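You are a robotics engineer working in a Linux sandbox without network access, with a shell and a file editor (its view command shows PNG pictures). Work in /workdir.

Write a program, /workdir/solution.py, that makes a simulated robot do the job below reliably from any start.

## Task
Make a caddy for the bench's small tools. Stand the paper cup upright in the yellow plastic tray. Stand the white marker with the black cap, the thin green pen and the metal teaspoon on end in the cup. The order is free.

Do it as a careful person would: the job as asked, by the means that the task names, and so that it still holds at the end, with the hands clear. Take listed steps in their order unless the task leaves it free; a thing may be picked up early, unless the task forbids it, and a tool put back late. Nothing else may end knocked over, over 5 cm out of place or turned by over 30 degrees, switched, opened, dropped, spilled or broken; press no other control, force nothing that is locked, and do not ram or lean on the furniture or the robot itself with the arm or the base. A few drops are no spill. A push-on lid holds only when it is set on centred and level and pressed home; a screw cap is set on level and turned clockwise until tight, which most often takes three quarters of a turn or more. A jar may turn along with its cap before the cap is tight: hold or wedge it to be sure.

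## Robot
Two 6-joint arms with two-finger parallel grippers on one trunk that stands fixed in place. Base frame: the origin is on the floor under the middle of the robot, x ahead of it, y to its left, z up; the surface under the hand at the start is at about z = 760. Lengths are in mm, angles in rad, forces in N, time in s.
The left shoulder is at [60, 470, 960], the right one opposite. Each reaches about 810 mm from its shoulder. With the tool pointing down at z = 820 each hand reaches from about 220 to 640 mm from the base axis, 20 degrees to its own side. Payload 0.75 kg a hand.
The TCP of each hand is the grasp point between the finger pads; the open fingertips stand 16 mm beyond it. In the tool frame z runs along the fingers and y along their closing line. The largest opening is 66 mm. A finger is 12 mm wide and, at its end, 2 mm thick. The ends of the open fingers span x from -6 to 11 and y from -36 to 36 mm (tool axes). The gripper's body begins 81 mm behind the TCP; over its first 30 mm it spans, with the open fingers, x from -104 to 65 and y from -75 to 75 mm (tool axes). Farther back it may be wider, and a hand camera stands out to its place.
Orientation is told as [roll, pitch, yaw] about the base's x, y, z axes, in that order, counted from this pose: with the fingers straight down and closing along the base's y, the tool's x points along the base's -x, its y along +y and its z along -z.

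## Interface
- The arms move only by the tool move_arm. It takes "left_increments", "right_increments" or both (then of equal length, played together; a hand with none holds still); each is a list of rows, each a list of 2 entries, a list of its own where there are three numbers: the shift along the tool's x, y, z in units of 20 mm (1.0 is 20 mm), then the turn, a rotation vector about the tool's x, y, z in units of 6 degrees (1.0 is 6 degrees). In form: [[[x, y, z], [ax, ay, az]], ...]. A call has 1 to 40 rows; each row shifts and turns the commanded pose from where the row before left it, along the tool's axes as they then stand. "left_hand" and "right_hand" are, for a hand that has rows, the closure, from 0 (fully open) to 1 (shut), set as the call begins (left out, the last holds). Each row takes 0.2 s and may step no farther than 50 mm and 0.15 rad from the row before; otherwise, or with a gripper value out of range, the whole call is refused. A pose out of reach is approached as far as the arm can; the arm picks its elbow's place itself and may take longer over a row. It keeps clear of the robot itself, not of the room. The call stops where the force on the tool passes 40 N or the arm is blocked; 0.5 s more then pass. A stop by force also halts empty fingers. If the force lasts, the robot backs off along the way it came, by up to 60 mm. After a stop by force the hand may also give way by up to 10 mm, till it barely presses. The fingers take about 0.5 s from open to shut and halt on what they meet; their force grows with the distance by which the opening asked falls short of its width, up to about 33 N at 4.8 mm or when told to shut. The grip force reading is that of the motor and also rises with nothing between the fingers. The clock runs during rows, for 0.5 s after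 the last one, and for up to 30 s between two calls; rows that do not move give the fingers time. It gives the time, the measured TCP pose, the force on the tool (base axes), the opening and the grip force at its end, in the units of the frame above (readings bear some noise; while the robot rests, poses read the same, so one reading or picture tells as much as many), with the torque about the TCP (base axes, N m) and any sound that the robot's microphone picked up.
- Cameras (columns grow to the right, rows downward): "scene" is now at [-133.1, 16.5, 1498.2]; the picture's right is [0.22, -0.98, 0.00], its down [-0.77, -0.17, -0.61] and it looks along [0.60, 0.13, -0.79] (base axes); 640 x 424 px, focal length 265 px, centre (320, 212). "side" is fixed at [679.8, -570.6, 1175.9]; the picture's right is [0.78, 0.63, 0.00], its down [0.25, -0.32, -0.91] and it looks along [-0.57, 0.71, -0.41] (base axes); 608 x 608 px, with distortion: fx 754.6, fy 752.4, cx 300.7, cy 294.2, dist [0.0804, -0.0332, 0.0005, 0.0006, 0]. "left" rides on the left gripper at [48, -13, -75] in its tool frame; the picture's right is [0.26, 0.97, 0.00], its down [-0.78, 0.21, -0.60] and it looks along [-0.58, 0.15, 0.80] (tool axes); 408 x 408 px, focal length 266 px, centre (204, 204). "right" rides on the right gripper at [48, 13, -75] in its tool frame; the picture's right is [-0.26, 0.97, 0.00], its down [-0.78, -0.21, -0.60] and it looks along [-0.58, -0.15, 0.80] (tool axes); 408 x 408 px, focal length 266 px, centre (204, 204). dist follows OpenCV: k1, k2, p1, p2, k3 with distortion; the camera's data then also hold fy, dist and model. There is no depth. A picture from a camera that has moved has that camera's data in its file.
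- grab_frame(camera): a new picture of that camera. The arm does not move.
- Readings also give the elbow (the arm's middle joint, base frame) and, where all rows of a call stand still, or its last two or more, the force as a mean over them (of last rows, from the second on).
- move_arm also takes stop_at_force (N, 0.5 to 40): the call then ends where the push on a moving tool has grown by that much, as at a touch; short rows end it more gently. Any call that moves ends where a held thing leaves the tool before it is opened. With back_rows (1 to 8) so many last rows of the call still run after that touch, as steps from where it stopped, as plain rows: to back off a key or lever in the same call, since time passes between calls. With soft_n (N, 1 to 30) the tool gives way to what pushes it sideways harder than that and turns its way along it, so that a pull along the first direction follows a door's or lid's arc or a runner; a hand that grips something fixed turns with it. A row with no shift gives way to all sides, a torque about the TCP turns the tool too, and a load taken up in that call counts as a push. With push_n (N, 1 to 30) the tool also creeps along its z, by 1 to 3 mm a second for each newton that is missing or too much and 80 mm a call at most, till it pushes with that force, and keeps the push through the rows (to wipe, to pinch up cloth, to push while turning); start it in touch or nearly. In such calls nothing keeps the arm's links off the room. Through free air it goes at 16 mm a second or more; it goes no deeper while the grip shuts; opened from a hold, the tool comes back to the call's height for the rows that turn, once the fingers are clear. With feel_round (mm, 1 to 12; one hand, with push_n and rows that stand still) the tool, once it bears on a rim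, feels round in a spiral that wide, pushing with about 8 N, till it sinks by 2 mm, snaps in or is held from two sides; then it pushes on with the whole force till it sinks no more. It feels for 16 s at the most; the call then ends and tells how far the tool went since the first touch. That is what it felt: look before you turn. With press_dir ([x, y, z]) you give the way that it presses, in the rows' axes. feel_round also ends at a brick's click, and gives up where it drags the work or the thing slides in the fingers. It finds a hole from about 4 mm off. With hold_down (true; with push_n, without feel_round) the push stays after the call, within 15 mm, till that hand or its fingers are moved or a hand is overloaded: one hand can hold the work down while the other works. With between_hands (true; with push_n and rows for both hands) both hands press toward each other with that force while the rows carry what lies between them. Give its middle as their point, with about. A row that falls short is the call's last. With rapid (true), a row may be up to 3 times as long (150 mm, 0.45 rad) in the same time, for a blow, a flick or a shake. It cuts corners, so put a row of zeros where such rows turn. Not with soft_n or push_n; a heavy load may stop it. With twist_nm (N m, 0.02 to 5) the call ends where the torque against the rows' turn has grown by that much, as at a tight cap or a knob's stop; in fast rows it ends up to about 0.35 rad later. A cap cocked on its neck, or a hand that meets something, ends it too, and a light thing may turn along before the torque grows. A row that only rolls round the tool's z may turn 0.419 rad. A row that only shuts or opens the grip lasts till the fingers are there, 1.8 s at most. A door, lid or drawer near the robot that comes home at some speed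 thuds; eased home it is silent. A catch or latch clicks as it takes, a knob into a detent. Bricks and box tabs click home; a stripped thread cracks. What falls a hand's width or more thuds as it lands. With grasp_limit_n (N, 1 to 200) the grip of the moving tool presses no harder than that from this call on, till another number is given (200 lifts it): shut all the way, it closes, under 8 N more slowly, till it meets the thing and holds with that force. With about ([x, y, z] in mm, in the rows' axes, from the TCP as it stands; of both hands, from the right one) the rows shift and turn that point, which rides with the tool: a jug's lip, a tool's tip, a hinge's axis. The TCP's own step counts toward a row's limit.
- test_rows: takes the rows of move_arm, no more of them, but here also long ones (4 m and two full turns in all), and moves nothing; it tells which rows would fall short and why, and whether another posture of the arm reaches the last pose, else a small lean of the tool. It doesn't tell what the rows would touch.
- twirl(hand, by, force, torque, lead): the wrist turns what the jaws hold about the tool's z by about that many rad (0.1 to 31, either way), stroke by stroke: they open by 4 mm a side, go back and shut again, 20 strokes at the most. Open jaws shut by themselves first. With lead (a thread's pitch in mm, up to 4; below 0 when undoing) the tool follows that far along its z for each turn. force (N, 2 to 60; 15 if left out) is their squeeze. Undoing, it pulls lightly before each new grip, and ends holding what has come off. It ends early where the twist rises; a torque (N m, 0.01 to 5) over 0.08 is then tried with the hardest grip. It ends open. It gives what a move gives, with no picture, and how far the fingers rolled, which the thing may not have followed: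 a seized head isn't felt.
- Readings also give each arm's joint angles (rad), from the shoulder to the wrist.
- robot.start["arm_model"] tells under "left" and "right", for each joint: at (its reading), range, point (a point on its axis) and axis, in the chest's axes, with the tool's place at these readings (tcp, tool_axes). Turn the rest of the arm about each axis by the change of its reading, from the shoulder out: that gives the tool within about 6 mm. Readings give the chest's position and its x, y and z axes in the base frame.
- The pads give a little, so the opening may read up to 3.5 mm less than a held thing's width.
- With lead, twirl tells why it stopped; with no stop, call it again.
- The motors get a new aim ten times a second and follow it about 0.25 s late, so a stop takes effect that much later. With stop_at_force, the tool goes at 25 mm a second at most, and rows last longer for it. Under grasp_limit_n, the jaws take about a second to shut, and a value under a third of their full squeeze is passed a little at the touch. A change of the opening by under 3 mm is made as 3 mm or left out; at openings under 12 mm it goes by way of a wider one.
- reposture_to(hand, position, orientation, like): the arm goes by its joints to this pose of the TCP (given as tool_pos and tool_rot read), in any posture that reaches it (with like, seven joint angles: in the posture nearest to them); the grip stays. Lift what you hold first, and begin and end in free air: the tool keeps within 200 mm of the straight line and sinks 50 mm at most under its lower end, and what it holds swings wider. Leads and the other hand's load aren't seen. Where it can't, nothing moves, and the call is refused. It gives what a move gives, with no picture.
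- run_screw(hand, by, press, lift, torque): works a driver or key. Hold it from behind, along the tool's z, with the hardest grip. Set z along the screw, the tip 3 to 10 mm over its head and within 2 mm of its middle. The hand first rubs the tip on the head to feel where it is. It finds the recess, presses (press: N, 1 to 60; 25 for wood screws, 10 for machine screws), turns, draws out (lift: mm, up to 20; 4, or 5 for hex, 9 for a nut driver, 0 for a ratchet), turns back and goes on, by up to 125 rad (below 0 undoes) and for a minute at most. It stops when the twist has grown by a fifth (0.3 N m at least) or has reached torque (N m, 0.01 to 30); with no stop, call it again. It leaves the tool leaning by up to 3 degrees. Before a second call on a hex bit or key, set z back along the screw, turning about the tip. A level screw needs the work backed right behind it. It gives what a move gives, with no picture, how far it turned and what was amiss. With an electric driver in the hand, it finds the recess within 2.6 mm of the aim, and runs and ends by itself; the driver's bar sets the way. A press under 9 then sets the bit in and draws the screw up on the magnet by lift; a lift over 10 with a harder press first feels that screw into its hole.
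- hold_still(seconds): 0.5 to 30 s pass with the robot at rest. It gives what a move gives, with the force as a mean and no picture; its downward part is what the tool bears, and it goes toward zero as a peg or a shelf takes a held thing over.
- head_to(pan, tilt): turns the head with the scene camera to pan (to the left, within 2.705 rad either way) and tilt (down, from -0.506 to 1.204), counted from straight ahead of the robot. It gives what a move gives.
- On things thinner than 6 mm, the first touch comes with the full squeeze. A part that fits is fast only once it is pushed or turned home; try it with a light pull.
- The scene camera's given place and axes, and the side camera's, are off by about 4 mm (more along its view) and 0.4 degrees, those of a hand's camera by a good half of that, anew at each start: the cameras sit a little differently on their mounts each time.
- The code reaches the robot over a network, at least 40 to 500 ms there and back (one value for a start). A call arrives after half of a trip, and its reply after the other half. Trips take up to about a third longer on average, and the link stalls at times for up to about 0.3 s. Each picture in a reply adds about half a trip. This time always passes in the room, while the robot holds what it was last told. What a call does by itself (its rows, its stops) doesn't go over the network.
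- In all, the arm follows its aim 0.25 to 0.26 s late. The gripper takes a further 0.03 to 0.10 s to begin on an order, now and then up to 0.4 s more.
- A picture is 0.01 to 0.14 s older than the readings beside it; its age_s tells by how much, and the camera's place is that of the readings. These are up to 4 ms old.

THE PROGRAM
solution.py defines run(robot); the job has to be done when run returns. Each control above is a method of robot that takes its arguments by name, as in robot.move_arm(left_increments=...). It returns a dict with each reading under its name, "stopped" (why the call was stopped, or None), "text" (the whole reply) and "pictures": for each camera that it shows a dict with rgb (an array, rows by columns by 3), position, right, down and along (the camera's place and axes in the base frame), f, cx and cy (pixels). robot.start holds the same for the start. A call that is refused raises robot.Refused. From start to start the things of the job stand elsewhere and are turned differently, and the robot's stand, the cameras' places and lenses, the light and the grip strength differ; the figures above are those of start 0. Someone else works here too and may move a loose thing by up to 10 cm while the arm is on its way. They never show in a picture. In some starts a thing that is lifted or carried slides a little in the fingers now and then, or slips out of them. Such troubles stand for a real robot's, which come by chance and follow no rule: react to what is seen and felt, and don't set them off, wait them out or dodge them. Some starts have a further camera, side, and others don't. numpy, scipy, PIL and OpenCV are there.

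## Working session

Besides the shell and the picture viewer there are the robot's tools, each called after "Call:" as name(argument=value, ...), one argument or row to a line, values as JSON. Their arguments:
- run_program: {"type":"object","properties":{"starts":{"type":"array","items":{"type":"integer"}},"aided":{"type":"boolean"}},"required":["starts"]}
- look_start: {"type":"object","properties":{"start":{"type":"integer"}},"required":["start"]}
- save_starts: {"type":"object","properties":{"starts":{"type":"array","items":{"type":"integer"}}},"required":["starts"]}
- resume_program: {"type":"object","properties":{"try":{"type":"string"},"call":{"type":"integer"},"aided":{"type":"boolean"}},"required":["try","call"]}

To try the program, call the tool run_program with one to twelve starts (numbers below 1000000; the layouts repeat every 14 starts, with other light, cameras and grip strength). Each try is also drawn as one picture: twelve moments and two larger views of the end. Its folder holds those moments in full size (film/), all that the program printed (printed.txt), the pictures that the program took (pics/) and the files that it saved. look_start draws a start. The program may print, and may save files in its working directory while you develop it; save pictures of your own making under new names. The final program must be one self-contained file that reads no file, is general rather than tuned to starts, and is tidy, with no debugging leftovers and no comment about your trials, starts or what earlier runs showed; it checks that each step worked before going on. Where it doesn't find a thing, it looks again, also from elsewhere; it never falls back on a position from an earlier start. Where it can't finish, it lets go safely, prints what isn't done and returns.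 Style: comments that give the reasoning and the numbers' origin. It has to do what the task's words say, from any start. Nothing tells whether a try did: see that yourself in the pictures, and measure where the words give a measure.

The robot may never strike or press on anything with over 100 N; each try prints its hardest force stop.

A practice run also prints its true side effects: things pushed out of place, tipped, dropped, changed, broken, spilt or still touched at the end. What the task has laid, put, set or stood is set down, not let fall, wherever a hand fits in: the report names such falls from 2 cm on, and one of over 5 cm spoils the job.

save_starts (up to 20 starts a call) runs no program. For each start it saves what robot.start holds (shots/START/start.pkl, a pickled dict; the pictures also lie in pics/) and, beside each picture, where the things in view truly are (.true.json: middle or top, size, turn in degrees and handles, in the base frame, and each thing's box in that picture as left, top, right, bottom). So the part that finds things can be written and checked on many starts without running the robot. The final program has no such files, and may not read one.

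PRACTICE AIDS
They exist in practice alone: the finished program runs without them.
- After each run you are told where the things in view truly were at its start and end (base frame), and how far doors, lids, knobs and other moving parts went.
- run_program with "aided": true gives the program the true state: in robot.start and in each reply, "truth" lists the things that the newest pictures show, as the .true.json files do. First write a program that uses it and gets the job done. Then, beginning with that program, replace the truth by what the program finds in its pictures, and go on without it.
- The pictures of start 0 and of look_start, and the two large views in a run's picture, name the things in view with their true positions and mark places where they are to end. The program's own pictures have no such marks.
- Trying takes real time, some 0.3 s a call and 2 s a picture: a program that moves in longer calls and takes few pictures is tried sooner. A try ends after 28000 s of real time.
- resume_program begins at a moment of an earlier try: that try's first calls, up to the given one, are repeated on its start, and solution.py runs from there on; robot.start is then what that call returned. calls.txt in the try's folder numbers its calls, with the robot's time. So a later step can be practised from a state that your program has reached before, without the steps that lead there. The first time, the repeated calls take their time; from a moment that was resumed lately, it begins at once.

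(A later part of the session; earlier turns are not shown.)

```bash
cd /workdir; ls; wc -l src/*.py; cat src/60_plan.py
```

```text
__pycache__
dev
pics
runs
shots
solution.py
src
start0
v
  104 src/10_base.py
  258 src/20_arm.py
  180 src/30_view.py
  388 src/50_things.py
   67 src/55_calib.py
  342 src/60_plan.py
  513 src/70_job.py
 1852 total


# ---------------------------------------------------------------------------- room to move

class World:
    """What is known to be on the bench."""

    def __init__(self):
        self.things = {}
        self.eye = None  # the head camera's place
        self.corners = None  # the places where the arms stand and the things have been
        self.yard = None  # the lines round those: the part of the bench that is the job's

    def mark_out(self, corners):
        self.corners = np.array(corners)
        self.yard = ConvexHull(self.corners[:, :2]).equations

    def roof(self, points):
        """How high unknown things may stand at the points.

        Low ones (dishes, a sponge) may be anywhere; tall ones stand back from the work.
        """
        outside = (points[..., :2] @ self.yard[:, :2].T + self.yard[:, 2]).max(-1)
        return BENCH + np.clip(1.5 * (outside - 130), 0, 300) + 35

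    def gap(self, points, radii=0.0, skip=()):
        """The least distance from these balls (the last axis but one) to anything but the bench."""
        gaps = [thing.distance(points) for kind, thing in self.things.items() if kind not in skip]
        gaps.append(np.maximum(points[..., 0] - STAND_FRONT, points[..., 2] - STAND_TOP))
        return (np.min(gaps, 0) - radii).min(-1)

    def hand_gap(self, arm, q, opening, skip=()):
        """The room round an arm in these postures; the fingers may touch the bench and skip."""
        middles, radii = arm_balls(arm, q)
        fingers = finger_places(*arm.forward(q), opening)
        over_clutter = (middles[..., 2] - radii - self.roof(middles)).min(-1)
        return np.minimum.reduce([self.gap(middles, radii), self.gap(fingers, skip=skip),
                                  over_clutter, base_gap(arm, fingers),
                                  base_gap(arm, middles[..., :-16, :], radii[:-16])])

    def load_gap(self, load, pos, rot):
        """The room round a held thing (load, in tool axes), should it swing by 15 degrees."""
        middles, radii = load.balls()
        radii = radii + 0.26 * norm(middles - FINGERTIP)
        middles = pos[..., None, :] + middles @ inverse(rot)
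        return np.minimum(self.gap(middles, radii, (load.kind,)),
                          (middles[..., 2] - radii).min(-1) - BENCH - 35)

    def route(self, arm, goal, load=None):
        """Postures that lead to a goal through free air, raised at the shoulder or the elbow."""
        start, options = arm.joints, []
        lifts = [lift * joint for lift in (0.06, 0.12, 0.2, 0.3, 0.45) for joint in np.eye(6)[1:3]]
        for stops in [[start, goal]] + [[start, start - lift, goal - lift, goal] for lift in lifts]:
            if arm.leeway(np.array(stops)).min() < min(arm.leeway(start), arm.leeway(goal), 0):
                continue
            legs = list(zip(stops, stops[1:]))
            q = np.vstack([start] + [arm.sweep(*leg, 10) for leg in legs])
            pos, rot = arm.forward(q)
            lowest = finger_places(pos, rot, arm.opening)[..., 2].min(-1)
            gap = self.hand_gap(arm, q, arm.opening, (load.kind,) if load else ())
            if load:
                gap = np.minimum(gap, self.load_gap(load, pos, rot))
            gap = np.minimum(gap, lowest - BENCH - 35)
            # A moving arm strays by up to 20 mm. Near its ends a route has no more room than they.
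            growing = 2 * np.arange(len(q)) - 3
            wanted = np.minimum(np.minimum(gap[0] + growing, gap[-1] + growing[::-1]), 22)
            options.append(((gap - wanted).min(), legs))
            if options[-1][0] >= 0:
                break
        shortfall, legs = max(options, key=lambda option: option[0])
        if shortfall < -15:
            raise Trouble(f"no free way for the {arm.side} arm")
        return np.vstack([arm.sweep(*leg) for leg in legs])


def base_gap(arm, points, radii=0.0):
    """The least distance from these balls to the column that the arm stands on."""
    away = points - arm.shoulder
    from_axis = np.hypot(norm(away[..., :2]), np.maximum(away[..., 2], 0))
    return (from_axis - radii).min(-1) - BASE_RADIUS


def finger_places(pos, rot, opening):
    points = np.vstack([finger_points(opening, side, 11) for side in BOTH])
    return pos[..., None, :] + points @ inverse(rot)


def travel(q, start):
    """The cost of going from posture to posture: the wrist's joints carry least."""
    return np.nan_to_num(abs(q - start)) @ np.array([1.5, 1.5, 1.5, 0.7, 0.7, 0.5])


def strain(arm, q):
    """The cost of postures near the end of the arm's range; infinite past it."""
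    room = arm.leeway(q)
    cost = (12 * np.maximum(0.25 - room, 0) + 14 * np.maximum(BENT_ELBOW - q[..., 2], 0)
            + 50 * np.maximum(STRAIGHT_ELBOW - q[..., 2], 0))
    return np.where(room > 0.03, cost, np.inf)


def tightness(gap, least, enough):
    """The cost of a narrow gap: 1 for each mm short of enough, infinite under least."""
    return np.where(gap >= least, np.maximum(enough - gap, 0), np.inf)


def cheapest(cost, count):
    """The places of the lowest finite costs."""
    order = np.argsort(np.nan_to_num(cost, nan=np.inf))[:count]
    return order[np.isfinite(cost[order])]


# ---------------------------------------------------------------------------- where to look from

@functools.cache
def finger_window(arm):
    """A view of the hand camera, and each pixel's distance from the open fingers or the border."""
    view = View(arm.robot.start["pictures"][arm.side], [], arm)
    pos, rot = arm.forward(view.motors + arm.offsets)
    fingers = sum(view.outline(pos + finger_points(FULL_OPENING, side, 3) @ rot.T) for side in BOTH)
    return view, ndimage.distance_transform_edt(np.pad(fingers[1:-1, 1:-1] == 0, 1))


def vantages(world, arm, points, distances, tilts, skip=()):
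    """Postures from which the hand camera shows the points, and a cost for each.

    The camera looks down at their middle, which appears over or between the fingers.
    """
    distance, tilt, side, roll, row = grid(distances, np.radians(tilts), np.arange(8) * np.pi / 4,
                                           np.arange(12) * np.pi / 6, [-0.5, -0.3, -0.1])
    back = heading(side) * np.sin(tilt)[:, None] + UP * np.cos(tilt)[:, None]
    place = points.mean(0) + back * distance[:, None]
    right = unit(np.cross(np.cross(back, heading(roll)), back))
    axes = axes_of(right, np.cross(right, back)) @ turn(0, np.arctan(row))
    rot = axes @ arm.mount[1].T
    q = arm.solve(place - apply(rot, arm.mount[0]), rot)
    cost = strain(arm, q) + 4 * tilt
    keep = np.isfinite(cost) & ((tilt > 0) | (side == 0))
    q, cost, place, axes = q[keep], cost[keep], place[keep], axes[keep]
    local = (points - place[:, None]) @ axes
    view, window = finger_window(arm)
    pixels = local[..., :2] / local[..., 2:] * view.focal + view.middle
    margin = ndimage.map_coordinates(window, [pixels[..., 1], pixels[..., 0]], order=0)
    rays = (place[:, None] - points)[..., None, :]
    sight = points[:, None] + np.linspace(0.08, 0.6, 10)[:, None] * rays
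    shown = ramp(margin, 0, 20) * (world.gap(sight, 6, (TRAY, *RODS, *skip)) > 0)
    cost += 30 * (1 - shown.mean(1))
    return q, cost


def free_vantage(world, arm, q, cost):
    """The cheapest of these postures that has room round it, or None."""
    best = cheapest(cost, 150)
    cost = cost[best] + tightness(world.hand_gap(arm, q[best], FULL_OPENING), 15, 25)
    return q[best[cost.argmin()]] if np.isfinite(cost).any() else None


# ---------------------------------------------------------------------------- the cup's plan

PINCH_DEPTH = 18.0  # of the fingertips under the rim, which puts the TCP on the wall
PINCH_OPENING = 36.0  # 18 mm to spare on each side of the wall, and far from the other wall
PINCH_FORCE = 10.0  # N: ample for a paper cup, and no more, as it is thin
CUP_LIFT = TRAY_HEIGHT + 15  # over the tray's wall, also if it slides a little in the fingers


class Plan:
    """How to take a thing: the arm, its posture there, the opening and the way in."""

    def __init__(self, cost, arm, q, opening, way_in):
        self.cost, self.arm, self.q, self.opening, self.way_in = cost, arm, q, opening, way_in


def cup_settings(world, arm, q, load):
    """Postures that set the held cup upright in the tray, and their costs."""
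    spots = tray_spots(world)
    pos, rot = arm.forward(q)
    cup = load.moved(pos, rot)
    axis = np.cross(cup.way, UP)
    rot = spin(unit(axis) * np.arctan2(norm(axis), cup.way[2])) @ rot
    spot, twist = grid(np.arange(len(spots)), np.radians(np.arange(-120, 121, 15)))
    rots = turn(2, twist) @ rot
    places = spots[spot, :3] + UP * CUP_HEIGHT / 2 - apply(rots, load.middle)
    down = arm.solve(places, rots)
    # The cup goes there upright along a straight line, so all of that has to be in reach.
    share = np.linspace(0, 1, 9)[:, None]
    line = arm.solve(pos + share[..., None] * (places - pos) + UP * CUP_LIFT,
                     turn(2, share * twist) @ rot)
    jumps = abs(np.diff(line, axis=0)).max((0, 2))
    cost = (spots[spot, 3] + strain(arm, down) + strain(arm, line).max(0) + travel(down, q)
            + np.where(jumps < 0.6, 0, np.inf))
    return down, cost


def cup_plans(world, arm):
    """Ways to take the upright cup by its wall, one finger inside, and set it on a spot.

    It is wider than the fingers open. They lie flat on the sloping wall, so it hangs upright.
    """
    cup = world.things[CUP]
    side, flip, pitch = grid(np.arange(24) * np.pi / 12, BOTH, np.radians([-40, -20, 0, 20, 40]))
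    out = heading(side)
    down, normal = -unit(UP + CUP_TAPER * out), unit(out - CUP_TAPER * UP) * flip[:, None]
    rot = axes_of(np.cross(normal, down), normal) @ turn(1, pitch)
    pos = cup.at(CUP_HEIGHT / 2) + out * (CUP_RIM - 1) + down * PINCH_DEPTH - apply(rot, FINGERTIP)
    way_in = down * (PINCH_DEPTH + 30)
    q = arm.solve(pos, rot)
    cost = (strain(arm, q) + strain(arm, arm.solve(pos - way_in, rot)) + 5 * abs(pitch)
            + 0.5 * travel(q, arm.joints))
    plans = []
    for k in cheapest(cost, 40):
        total = (cost[k] + cup_settings(world, arm, q[k], cup.seen_from(pos[k], rot[k]))[1].min()
                 + tightness(world.hand_gap(arm, q[k], PINCH_OPENING, (CUP,)), 5, 15))
        plans.append(Plan(total, arm, q[k], PINCH_OPENING, way_in[k]))
    return plans


def tray_spots(world):
    """Places (x, y, z, cost) for the cup's foot in the tray: its middle, or near it."""
    tray = world.things[TRAY]
    along = np.array([0, -12, 12, -24, 24])
    return np.c_[tray.at(along) + UP * (TRAY_FLOOR - TRAY_HEIGHT / 2), abs(along) / 6]


# ---------------------------------------------------------------------------- a rod's plan

# From the end that will be on top. The rods are 28 to 35 mm longer than the cup is deep, so
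# fingers that hold them here stay over its rim; the pen's last 18 mm taper.
GRIP_INSET = {MARKER: 15.0, PEN: 20.0, SPOON: 16.0}
LEAN = np.radians(14)  # sideways: it takes the gripper's body 25 mm farther from a neighbour
HOVER = 55.0  # the straight way down to a rod and up again: 20 mm more than the tray is high
FOOT_GAP = 5.0  # between a rod's foot and the cup's floor as it is let go: the hand's own error
RELEASE_GAP = 12.0  # how far the fingers open over the cup: little, to spare the other rods


def cup_slots(world, kind):
    """Ways for a rod to go into the cup past those in it, picked from many random ones.

    Gives for each where the foot ends, the way to the foot, the shift from there up to free air,
    and a cost.
    """
    cup = world.things[CUP]
    mouth = cup.at(CUP_HEIGHT / 2)
    draws = np.random.default_rng(0).uniform(-1, 1, (9000, 3, 3)) * [1, 1, 0]
    foot, lean, door = np.moveaxis(draws[(norm(draws) < 1).all(1)], 1, 0)
    feet = cup.at(CUP_FLOOR + FOOT_GAP - CUP_HEIGHT / 2) + foot * CUP_FOOT * 0.6
    # A cap's edge or a clip would catch on the rim, so the shaft passes that with 12 mm to spare.
    ways = unit(feet - mouth - lean * (CUP_RIM - 12 - kind.radii[1]))
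    entries = mouth + door * CUP_RIM / 2 - feet
    entries *= (CUP_HEIGHT + 45) / entries[:, 2:]  # the other rods stand 35 mm over the rim
    middles, radii = Thing(kind, np.zeros(3), UP).balls()
    points = feet[:, None] - ways[:, None] * (kind.length / 2 - middles[:, 2:])
    path = points + np.linspace(0, 1, 10)[:, None, None, None] * entries[:, None]
    # Shafts may brush and push each other aside. But a foot that lands on the rim or on a rod's
    # top tips the cup, and 6 degrees of unseen swing put it 13 mm off: twice that is kept free.
    cost = (tightness(world.gap(path, radii, (kind,)).min(0), -8, 9)
            + 0.5 * tightness(world.gap(path[5:9, :, -3:], radii[-3:], (kind,)).min(0), 0, 26))
    # Let go, a rod leans on toward the rim; the shorter that way, the softer it comes to rest.
    cost += 3 * (1 - norm(lean))
    best = cheapest(cost, 60)
    return feet[best], ways[best], entries[best], cost[best]


def hidden(arm, q, points, eye):
    """Which of each posture's points the arm hides from the eye."""
    middles, radii = arm_balls(arm, q)
    along = unit(points - eye) @ inverse(middles - eye)
    off_squared = norm(middles - eye)[:, None] ** 2 - along ** 2
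    return ((off_squared < radii ** 2) & (along < norm(points - eye)[..., None])).any(-1)


def rod_setting(world, arm, q, load, slots):
    """The best way to stand a held rod in a slot: its cost, and the postures above and in it."""
    feet, ways, entries, costs = slots
    foot, way = foot_of(load)
    # What is held too short for the fingers to stay over the rim is let go that much higher.
    foot = foot + way * max(CUP_HEIGHT + 4 - norm(foot - FINGERTIP), 0)
    slot, twist = grid(np.arange(len(feet)), np.arange(24) * np.pi / 12)
    across = unit(np.cross(ways[slot], heading(twist)))
    rot = axes_of(ways[slot], across) @ axes_of(way, np.array([0, 1.0, 0])).T
    pos = feet[slot] - apply(rot, foot)
    share = np.linspace(0, 1, 4)[:, None, None]
    line = arm.solve(pos + share * entries[slot], rot)
    cost = (costs[slot] + strain(arm, line).max(0) + travel(line[-1], q) + travel(line[0], line[-1])
            + 3 * np.arccos(-rot[:, 2, 2]))
    # Over the cup, the head has to see the rod past the hand, and from the side of its swing.
    side_on = abs((unit(world.eye - pos - entries[slot]) * rot[:, :, 1]).sum(1))
    cost += 50 * np.maximum(0.5 - side_on, 0)
    best = cheapest(cost, 500)
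    shaft = (feet + entries)[slot[best], None] - ways[slot[best], None] * [[5], [30], [55], [80]]
    cost[best] += 15 * hidden(arm, line[-1, best], shaft, world.eye).mean(1)
    cost[np.setdiff1d(np.arange(len(cost)), best)] = np.inf
    best = cheapest(cost, 40)
    opening = 2 * max(load.kind.radii[:2]) + RELEASE_GAP
    cost = cost[best] + 0.5 * tightness(
        world.hand_gap(arm, line[:2, best], opening, (load.kind,)).min(0, initial=99), 0, 10)
    if not np.isfinite(cost).any():
        return np.inf, None, None
    return cost.min(), line[-1, best[cost.argmin()]], line[0, best[cost.argmin()]]


def rod_grasps(world, arm, rod, views):
    """Ways to take a lying rod near one end, the fingertips reaching the bench.

    The spoon is taken by its handle: bowl up, it is top-heavy enough to tip the cup. Tilting the
    tool along the rod spares tilt over the cup. Leaning it sideways lifts one fingertip off the
    bench, so that is left for a rod that is hard to get at.
    """
    end, flip, tilt, lean, spare = grid([-1] if rod.kind is SPOON else BOTH, BOTH,
                                        np.radians([0, 15, 30, 45]), [0, -LEAN, LEAN], [14, 26])
    way = -end[:, None] * rod.way
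    down = apply(spin(lean[:, None] * way), unit(way * way[:, 2:] - UP))
    y = np.cross(down, way) * flip[:, None]
    z = down * np.cos(tilt)[:, None] + way * np.sin(tilt)[:, None]
    rot = axes_of(np.cross(y, z), y)
    opening = 2 * max(rod.kind.radii[:2]) + spare
    # A fingertip, 10 mm wide and 3 thick, meets the bench with a corner.
    lifted = (opening / 2 + 3) * np.sin(abs(lean))
    depth = (rod.kind.height - 5 * np.sin(tilt) - lifted) / np.cos(tilt) / np.cos(lean)
    # The spoon's handle rises toward its bowl; its end is too flat for a lifted fingertip.
    inset = GRIP_INSET[rod.kind] + 16 * (rod.kind is SPOON) * (lean != 0)
    pos = rod.at(end * (rod.kind.length / 2 - inset)) + z * depth[:, None] - apply(rot, FINGERTIP)
    line = arm.solve(pos + np.linspace(0, HOVER, 4)[:, None, None] * UP, rot)
    cost = (strain(arm, line).max(0) + 0.5 * travel(line[0], arm.joints) + 4 * tilt + 8 * lifted
            + (26 - spare) / 8)
    plans = []
    for k in cheapest(cost, 99):
        gap = world.hand_gap(arm, line[:, k], opening[k], (rod.kind,)).min()
        # Low things that are no part of the job show as edges and colour under the fingers.
        under = finger_places(pos[k], rot[k], opening[k] + 12)
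        under = under[under[:, 2] < under[:, 2].min() + 35]
        clutter = pooled(views, lambda _: np.array([under, under]), np.c_[[EDGE, COLOUR]], 0)
        plans.append(Plan(cost[k] + 0.7 * tightness(gap, 0, 14) + 10 * clutter.mean(), arm,
                          line[0, k], opening[k], -UP * HOVER))
    return [plan for plan in plans if np.isfinite(plan.cost)]


def rod_plans(world, arm, rod, views, slots):
    """The grasps, each with the cost of standing the rod in the cup from there."""
    plans = rod_grasps(world, arm, rod, views)
    for plan in plans:
        load = rod.seen_from(*arm.forward(plan.q))
        plan.cost += rod_setting(world, arm, plan.q, load, slots)[0]
    return plans
```

```bash
cd /workdir; cat src/70_job.py
```

```text
# ---------------------------------------------------------------------------- the job

SURVEY_VIEWS = 8
ATTEMPTS = 7  # at each thing
IN_CUP = 0.15  # find_in_cup's score from which a rod is there


def landmarks(thing):
    """The points that a picture of a thing has to show."""
    if thing.kind is CUP:
        return np.vstack([thing.at(CUP_HEIGHT / 2) + 50 * heading(np.arange(8) * np.pi / 4),
                          thing.middle])
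    if thing.kind is TRAY:
        x, y, z = grid(BOTH * TRAY_HALF[0], BOTH * TRAY_HALF[1], [TRAY_HEIGHT / 2])
        return thing.middle + np.c_[x, y, z] @ turn(2, bearing(thing.way)).T
    return thing.at(np.linspace(-80, 80, 5))


class Job:
    def __init__(self, robot):
        self.robot = robot
        self.arms = [Arm(robot, side) for side in ("left", "right")]
        self.calibrated = []  # the arms that may be used
        self.world = World()
        self.things = self.world.things
        self.missing = set()  # the kinds of thing that are not where they were last known to be
        self.done = set()  # those that were seen to be where they belong
        self.views = []  # the latest pictures of the bench
        self.cup_views = []  # and of the cup in the tray
        self.bare_view = None  # the head's view with the arms parked
        self.head_seat = np.zeros(3), np.eye(3)  # the head camera's error, in its own axes
        self.working = None  # the arm that is out of its parking place
        self.clear = None  # its last posture in free air
        self.grasps = []  # the plans that were tried, the latest last
        self.load = None  # what it holds, in tool axes
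        self.unchecked = None  # a rod that has left the hand over the cup, until it is looked for

    # -- moving and looking

    def view(self, arm=None):
        """A picture from an arm's camera, or else from the head."""
        camera = arm.side if arm else "scene"
        view = View(self.robot.grab_frame(camera=camera)["pictures"][camera], self.arms, arm)
        if not arm:
            shift, swing = self.head_seat
            view.place, view.axes = view.place + view.axes @ shift, view.axes @ swing
        return view

    def park(self):
        if self.working:
            self.go(self.working, self.working.parked)
            self.working = self.clear = None

    def go(self, arm, q):
        """Take an arm to a posture; one arm is out at a time, so they cannot meet."""
        if self.working is not arm:
            self.park()
        self.working, self.clear = arm, None
        arm.follow_route(lambda: self.world.route(arm, q, self.load))
        self.clear = q

    def look_from(self, arm, q):
        self.go(arm, q)
        if arm.opening < FULL_OPENING - 4:
            arm.grip(FULL_OPENING)
        return self.view(arm)

    def look(self, arm, points, distances=(190, 230, 280), tilts=(0, 10, 20, 32), near=None,
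             apart=(), skip=()):
        """A picture of the points from above, taken near a posture or apart from other views."""
        q, cost = vantages(self.world, arm, points, distances, tilts, skip)
        places = arm.camera_pose(q)[0]
        cost += (norm(places - points.mean(0)) / 40
                 + travel(q, arm.joints if near is None else near))
        for view in apart:
            cost += 0.2 * np.maximum(120 - norm((places - view.place)[:, :2]), 0)
        q = free_vantage(self.world, arm, q, cost)
        if q is None:
            raise Trouble(f"the {arm.side} hand cannot look at {np.round(points.mean(0))}")
        return self.look_from(arm, q)

    # -- getting to know the bench

    def get_bearings(self):
        for arm in self.arms:
            arm.resync()
            arm.follow_route(arm.way_to_park)
        self.bare_view = head = self.overview()
        self.world.eye = head.place
        place, axes = head.place, head.axes
        for _ in range(2):
            self.views += [view for arm in self.arms for view in self.survey(arm)]
            head.place, head.axes = place, axes
            self.calibrated = calibrate(self.arms, head, self.views, list(self.things.values()))
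            self.head_seat = (head.place - place) @ axes, axes.T @ head.axes
            self.take_stock(self.views)
            if self.calibrated:
                return
        raise Trouble("the hand cameras see too little to tell where the hands truly are")

    def overview(self):
        """Find the things roughly with the head, turning it if the tray is not in view."""
        pan, tilt = self.robot.start["head pan, tilt"]
        for turned in (0, 0.6, -0.6):
            if turned:
                self.robot.head_to(pan=pan + turned, tilt=tilt)
            view = self.view()
            tray = find_resting(TRAY, [view], 550 * heading(pan + turned), 480)[0]
            if tray.score > 0.4 * TRAY.least:
                self.things[TRAY] = tray
                self.take_stock([view])
                return view
        raise Trouble("the yellow tray is nowhere to be seen")

    def take_stock(self, views):
        """Note each thing that the views show well enough to have a closer look."""
        for kind in (CUP, PEN, MARKER, SPOON):
            found = self.best_fit(kind, views, self.things[TRAY].middle, 420)
            if found.score > 0.8 * kind.least:
                self.things[kind] = found
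        self.world.mark_out([arm.shoulder for arm in self.arms]
                            + [thing.middle for thing in self.things.values()])

    def best_fit(self, kind, views, middle, half):
        """A thing's likeliest place in a square, but for those that are another rod's."""
        others = [self.things[rod] for rod in set(RODS) & set(self.things) - self.missing - {kind}
                  if kind in RODS and (rod in self.done or self.things[rod].score > rod.least)]
        for thing in find_resting(kind, views, middle, half, 6):
            taken = any(np.median(rod.distance(thing.balls()[0])) < 4 for rod in others)
            if thing.middle[0] > STAND_FRONT and not taken:
                return thing
        return Thing(kind, middle, UP)

    def survey(self, arm):
        """Pictures of the things from postures as unlike as can be, for the calibration."""
        options = []
        for thing in self.things.values():
            q, cost = vantages(self.world, arm, thing.middle[None], [270, 340], [0, 15, 30], (CUP,))
            q = q[cost < 5][::3]
            # Until the calibration is done, a hand may be 30 mm from where it is read.
            lowest = finger_places(*arm.forward(q), FULL_OPENING)[..., 2].min(-1)
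            options.append(q[(lowest > BENCH + CUP_HEIGHT + 45)
                             & (self.world.hand_gap(arm, q, FULL_OPENING) > 45)])
        chosen = []
        for q in itertools.islice(itertools.cycle([q for q in options if len(q)]), SURVEY_VIEWS):
            unlike = [norm((q - other) * [2, 2, 2, 1, 1.5, 0.4]) for other in chosen]
            chosen.append(q[np.min(unlike or [-travel(q, arm.joints)], 0).argmax()])
        views = []
        while chosen:
            q = chosen.pop(travel(np.array(chosen), arm.joints).argmin())
            with contextlib.suppress(Trouble):  # the other pictures will do
                views.append(self.look_from(arm, q))
        return views

    # -- keeping track of the things

    def note(self, thing):
        """Adopt a thing's new pose. What stands in the cup goes along with it."""
        if thing.kind is CUP:
            for kind in self.done - {CUP}:
                self.things[kind].middle += thing.middle - self.things[CUP].middle
        self.things[thing.kind] = thing
        self.missing.discard(thing.kind)
        self.world.mark_out([*self.world.corners, thing.middle])

    def lose(self, kind):
        self.missing.add(kind)
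        self.done.discard(kind if kind in RODS else CUP)
        return Trouble(f"the {kind.name} is not where it was expected")

    def locate(self, kind, arm, guess, near=None):
        """Look at a resting thing closely, following it if it has been moved."""
        # From straight above, the cup's white rim is lost against its wall and the bench.
        tilts = (22, 32) if kind is CUP else (0, 10, 20, 32)
        for _ in range(3):
            self.views = [self.look(arm, landmarks(guess), tilts=tilts, near=near, skip=(kind,))]
            seen = self.best_fit(kind, self.views, guess.middle, 140)
            if seen.score < 0.5 * kind.least:
                raise self.lose(kind)
            if norm((seen.middle - guess.middle)[:2]) < 25:
                break
            guess = seen
        # What has fallen or been pushed may lie on something, which one view cannot tell.
        if kind in RODS and (kind in self.missing or seen.score < 1.15 * kind.least):
            self.views.append(self.look(arm, landmarks(seen), apart=self.views))
            propped = find_propped(seen, self.views)
            seen.score = max(propped.score, refit(seen, self.views).score)
            if propped.at(BOTH * kind.length / 2)[:, 2].max() > BENCH + kind.height + 8:
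                seen = propped
        if seen.score < 0.85 * kind.least:
            raise self.lose(kind)
        self.note(seen)

    def search(self, kind):
        """Look for a thing where the head suggests, and then all round where it was lost."""
        last = at_height(self.things.get(kind, self.things[TRAY]).middle, BENCH)
        self.park()
        hint = self.best_fit(kind, [self.view()], last, 420)
        spots = level_grid(last, 450, 150, BENCH).reshape(-1, 3)
        spots = spots[np.argsort(norm(spots - last))]
        spots = spots[(spots[:, 0] > STAND_FRONT + 30) & (self.world.roof(spots) < BENCH + 80)]
        for spot in [hint.middle] * int(hint.score > 0.7 * kind.least) + list(spots):
            for arm in sorted(self.calibrated, key=lambda arm: norm(arm.shoulder - spot)):
                try:
                    patch = spot + 70 * heading(np.arange(6) * np.pi / 3)
                    view = self.look(arm, patch, (280, 330), skip=(CUP,))
                except Trouble:
                    continue
                guess = self.best_fit(kind, [view], spot, 180)
                if guess.score > 0.6 * kind.least:
                    with contextlib.suppress(Trouble):
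                        return self.locate(kind, arm, guess)
                break
        raise NotFound(f"the {kind.name} cannot be found")

    def find(self, *kinds):
        for kind in kinds:
            if kind in self.missing or kind not in self.things:
                self.search(kind)

    def confirm(self, kind, view):
        """Make sure that nobody has moved a thing while the hand was on its way.

        A rod of which only a part is seen may seem to have shifted along itself.
        """
        known = self.things[kind]
        seen = refit(known, [view])
        along, off = known.along_and_off(seen.middle)
        if seen.score < 0.75 * kind.least or off > 8 or abs(along) > 16:
            raise Trouble(f"the {kind.name} has been moved")

    def confirm_tray(self, view):
        """What the head sees of the tray, past the cup in the hand, has to be yellow."""
        tray = self.things[TRAY]
        middles, radii = self.load.moved(*self.working.pose).balls()
        view = view.without(middles, radii + 8)
        inside = frame(-9, 10, YELLOW, 1)[:, :3] @ turn(2, bearing(tray.way)).T
        if (view.read(tray.middle + inside, YELLOW) < 0.3).mean() > 0.12:
            raise self.lose(TRAY)

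    def confirm_cup(self, view):
        """The arm may hide the cup from the head; it has been moved if it shows elsewhere."""
        known = self.things[CUP]
        seen = self.best_fit(CUP, [view], known.middle, 130)
        if (norm(seen.middle - known.middle) > 14
                and seen.score > max(0.5 * CUP.least, refit(known, [view]).score)):
            raise self.lose(CUP)

    # -- the cup in the tray

    def cup_in_tray(self):
        tray = self.things[TRAY]
        local = (self.things[CUP].middle - tray.middle) @ turn(2, bearing(tray.way))
        return all(abs(local[:2]) < TRAY_HALF - CUP_FOOT + 2)

    def inspect_cup(self, arm):
        """Look at the cup from three sides; it has to stand upright in the tray."""
        cup = self.things[CUP]
        self.note(Thing(CUP, at_height(cup.middle, BENCH + TRAY_FLOOR + CUP.height), UP))
        rim = self.things[CUP].at(CUP_HEIGHT / 2 + 10) + 58 * heading(np.arange(8) * np.pi / 4)
        views = []
        for _ in range(3):
            views.append(self.look(arm, rim, (190, 230), (20, 28, 36), apart=views, skip=(CUP,)))
        self.judge_cup(views)

    def judge_cup(self, views):
        self.cup_views = views
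        cup = refit(self.things[CUP], views, 8)
        if cup.score < 0.7 * CUP.least:
            raise self.lose(CUP)
        self.note(cup)
        tray = refit(self.things[TRAY], [view.without(*cup.balls()) for view in views])
        if tray.score < 0.7 * TRAY.least:
            raise self.lose(TRAY)
        self.note(tray)
        if not self.cup_in_tray():
            raise self.lose(CUP)
        self.done.add(CUP)

    def inspect_rod(self):
        """Take the last pictures of the cup again: the rod has to be what is new in them."""
        befores, views = self.cup_views[::-1], []
        for before in befores:
            arm = before.owner
            self.go(arm, before.motors + arm.offsets)
            if arm.joints[2] > STRAIGHT_ELBOW:
                arm.settle(self.clear, within=2.5)
            if arm.opening < FULL_OPENING - 4:
                arm.grip(FULL_OPENING)
            views.append(self.view(arm))
        kind, self.unchecked = self.unchecked, None
        self.judge_cup(views)
        rod = find_in_cup(self.things[kind], self.things[CUP], views, befores)
        if rod.score < IN_CUP:
            raise Trouble(f"the {kind.name} is not seen in the cup")
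        self.note(rod)
        self.done.add(kind)

    # -- taking and letting go

    def plan(self, kind, arms):
        if kind is CUP:
            plans = [plan for arm in arms for plan in cup_plans(self.world, arm)]
        else:
            slots = cup_slots(self.world, kind)
            plans = [plan for arm in arms
                     for plan in rod_plans(self.world, arm, self.things[kind], self.views, slots)]
        for plan, tried in itertools.product(plans, self.grasps):
            plan.cost += 2 * (plan.arm is tried.arm and travel(plan.q, tried.q) < 0.3)
        plan = min(plans, key=lambda plan: plan.cost, default=None)
        if plan is None or not np.isfinite(plan.cost):
            self.lose(kind)  # it may lie otherwise than it seemed
            raise Trouble(f"there is no way to take the {kind.name} to its place")
        return plan

    def reach_for(self, kind):
        """Bring a hand just over a thing. That hand's own camera has measured it and its goal."""
        plan = self.plan(kind, self.calibrated)
        arm = plan.arm
        if kind is CUP:
            self.locate(TRAY, arm, self.things[TRAY])
        elif self.cup_views[0].owner is not arm:
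            self.inspect_cup(arm)
        self.locate(kind, arm, self.things[kind], plan.q)
        plan = self.plan(kind, [arm])
        self.grasps.append(plan)
        pos, rot = arm.forward(plan.q)
        self.go(arm, arm.solve(pos - plan.way_in, rot))
        arm.grip(plan.opening)
        self.confirm(kind, self.view(arm))
        # The last look is from where the fingertips are about to pass the thing's top.
        height = PINCH_DEPTH + 8 if kind is CUP else 2 * kind.height + 3
        near = pos - unit(plan.way_in) * height
        arm.slide(near, rot, step=8)
        arm.settle(arm.solve(near, rot))
        self.confirm(kind, self.view(arm))
        return arm, pos, rot

    def dropped(self):
        """Fingers that are shut on nothing read 0; on the cup's wall they read 2 mm or more."""
        return self.load is not None and self.working.opening < 1

    def check_grip(self):
        if self.dropped():
            raise Trouble(f"the {self.load.kind.name} is not in the hand")

    def let_go(self, arm, opening):
        """Open the hand. What has fallen from it, or has gone into the cup, must be looked for."""
        thing = self.load.moved(*arm.pose)
        self.note(thing)
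        if thing.kind in RODS and norm((thing.middle - self.things[CUP].middle)[:2]) < CUP_RIM + 20:
            self.unchecked = thing.kind
        if self.dropped() or self.unchecked is thing.kind:
            self.lose(thing.kind)
        self.load = None
        arm.grip(opening)

    def back_off(self):
        """After trouble: get the hand into free air, and put back what it still holds."""
        arm = self.working
        if self.dropped():
            self.let_go(arm, self.grasps[-1].opening)
        if self.clear is not None:
            arm.slide(*arm.forward(self.clear), step=8)
        if self.load:
            plan = self.grasps[-1]
            pos, rot = arm.forward(plan.q)
            self.go(arm, arm.solve(pos - plan.way_in, rot))
            with contextlib.suppress(Trouble):  # a stop means that it has come to rest early
                arm.slide(pos + 3 * UP, rot, step=6)
            self.let_go(arm, plan.opening)
            arm.slide(pos - plan.way_in, rot)
        if self.unchecked:
            self.inspect_rod()

    # -- the cup

    def move_cup(self):
        self.find(TRAY, CUP)
        if self.cup_in_tray():
            return self.inspect_cup(self.views[0].owner)
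        arm, pos, rot = self.reach_for(CUP)
        arm.slide(pos, rot, step=6)
        arm.settle(self.grasps[-1].q)
        self.load = self.things[CUP].seen_from(*arm.pose)
        arm.grip(0, force=PINCH_FORCE)
        self.check_grip()
        down, cost = cup_settings(self.world, arm, arm.joints, self.load)
        goal, goal_rot = arm.forward(down[cost.argmin()])
        self.clear = None
        arm.slide(pos + UP * CUP_LIFT, rot, step=8)
        arm.slide(goal + UP * (CUP_LIFT - TRAY_FLOOR), goal_rot)
        self.clear = arm.joints
        self.check_grip()
        self.confirm_tray(self.view())
        arm.slide(goal + UP * 6, goal_rot, step=8)
        arm.slide(goal, goal_rot, step=3)
        self.let_go(arm, 20)
        arm.slide(goal + UP * (PINCH_DEPTH + 30), goal_rot, step=8)
        self.inspect_cup(arm)

    # -- the rods

    def touch_bench(self, arm, pos, rot):
        """Lower the fingertips until they stall and the force rises, then take the push off.

        Fingers that close while they press on the bench stick to it and jerk the hand. Past the
        bench's edge there is nothing to touch, and the rod is reached all the same.
        """
        arm.slide(pos + 5 * UP, rot, step=4, learn=False)
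        stalled, friction = 0.0, arm.upward_force
        while stalled < 6 and (stalled < 2 or arm.upward_force < friction + 4):
            height = arm.pose[0][2]
            if height < pos[2] - 6:
                return
            arm.nudge(-1.5 * UP)
            sunk = height - arm.pose[0][2]
            stalled = max(stalled + 1.5 - sunk, 0) if sunk < 1.2 else 0.0
            friction = friction if stalled else arm.upward_force
        arm.nudge((stalled + 1.5) * UP)

    def pick_rod(self, kind):
        arm, pos, rot = self.reach_for(kind)
        if finger_places(pos, rot, self.grasps[-1].opening)[:, 2].min() < BENCH + 3:
            self.touch_bench(arm, pos, rot)
        else:
            arm.slide(pos, rot, step=6)
            arm.settle(self.grasps[-1].q)
        now, now_rot = arm.pose
        # The closing fingers bring the rod into the plane midway between them.
        self.load = self.things[kind].seen_from(at_height(now, pos[2]), now_rot)
        self.load.middle[1], self.load.way = 0, unit(self.load.way * [1, 0, 1])
        arm.grip(0, force=200)
        self.check_grip()
        arm.slide(now + UP * HOVER, rot, step=8)
        self.check_grip()
        return arm

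    def aim_rod(self, arm):
        """Bring the held rod over a slot as it now sits in the fingers; gives the posture in it."""
        befores = [self.view(), self.bare_view]
        slots = cup_slots(self.world, self.load.kind)
        for tolerance in (8, 12, 12, 12):  # the head tells the foot's place within about 7 mm
            _, above, inside = rod_setting(self.world, arm, arm.joints, self.load, slots)
            if above is None:
                break
            self.go(arm, above)
            arm.settle(above, foot_of(self.load)[0], 2.5)
            self.check_grip()
            view = self.view()
            self.confirm_cup(view)
            seen = find_held(self.load, *arm.pose, view, befores)
            if seen.score < 0.2 or norm(foot_of(seen)[0] - foot_of(self.load)[0]) < tolerance:
                return inside
            self.load = seen
        raise Trouble(f"the {self.load.kind.name} is held so that it cannot be stood in the cup")

    def stand_rod(self, kind):
        self.find(kind)
        arm = self.pick_rod(kind)
        arm.slide(*arm.forward(self.aim_rod(arm)), step=7)
        self.let_go(arm, arm.opening + RELEASE_GAP)
        pos, rot = arm.pose
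        arm.slide(pos - 25 * rot[:, 2] + 15 * UP, rot, step=8)
        arm.slide(pos - 30 * rot[:, 2] + 50 * UP, rot)
        self.inspect_rod()

    # -- all of it

    def recover(self):
        for _ in range(3):
            try:
                return self.back_off()
            except Trouble as trouble:
                print(trouble)

    def work(self):
        """Always take up the first step that is not done, as the cup may have to be set again."""
        attempts = dict.fromkeys((CUP, *RODS), ATTEMPTS)
        while self.load is None:
            waiting = [kind for kind in (RODS if CUP in self.done else [CUP])
                       if kind not in self.done and attempts[kind] > 0]
            if not waiting:
                return
            kind = waiting[0]
            attempts[kind] -= 1
            try:
                if kind is CUP:
                    self.move_cup()
                else:
                    self.stand_rod(kind)
            except Trouble as trouble:
                print(trouble)
                if isinstance(trouble, NotFound):
                    attempts[kind] = 0
                self.recover()


def run(robot):
    job = Job(robot)
    try:
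        job.get_bearings()
        job.work()
    except Exception as trouble:  # whatever it is, what the hand holds has to be set down
        print(trouble)
        job.recover()
    with contextlib.suppress(Trouble):
        job.park()
    for kind in (CUP, *RODS):
        if kind not in job.done:
            print(f"Not done: the {kind.name} was not seen in its place.")
```

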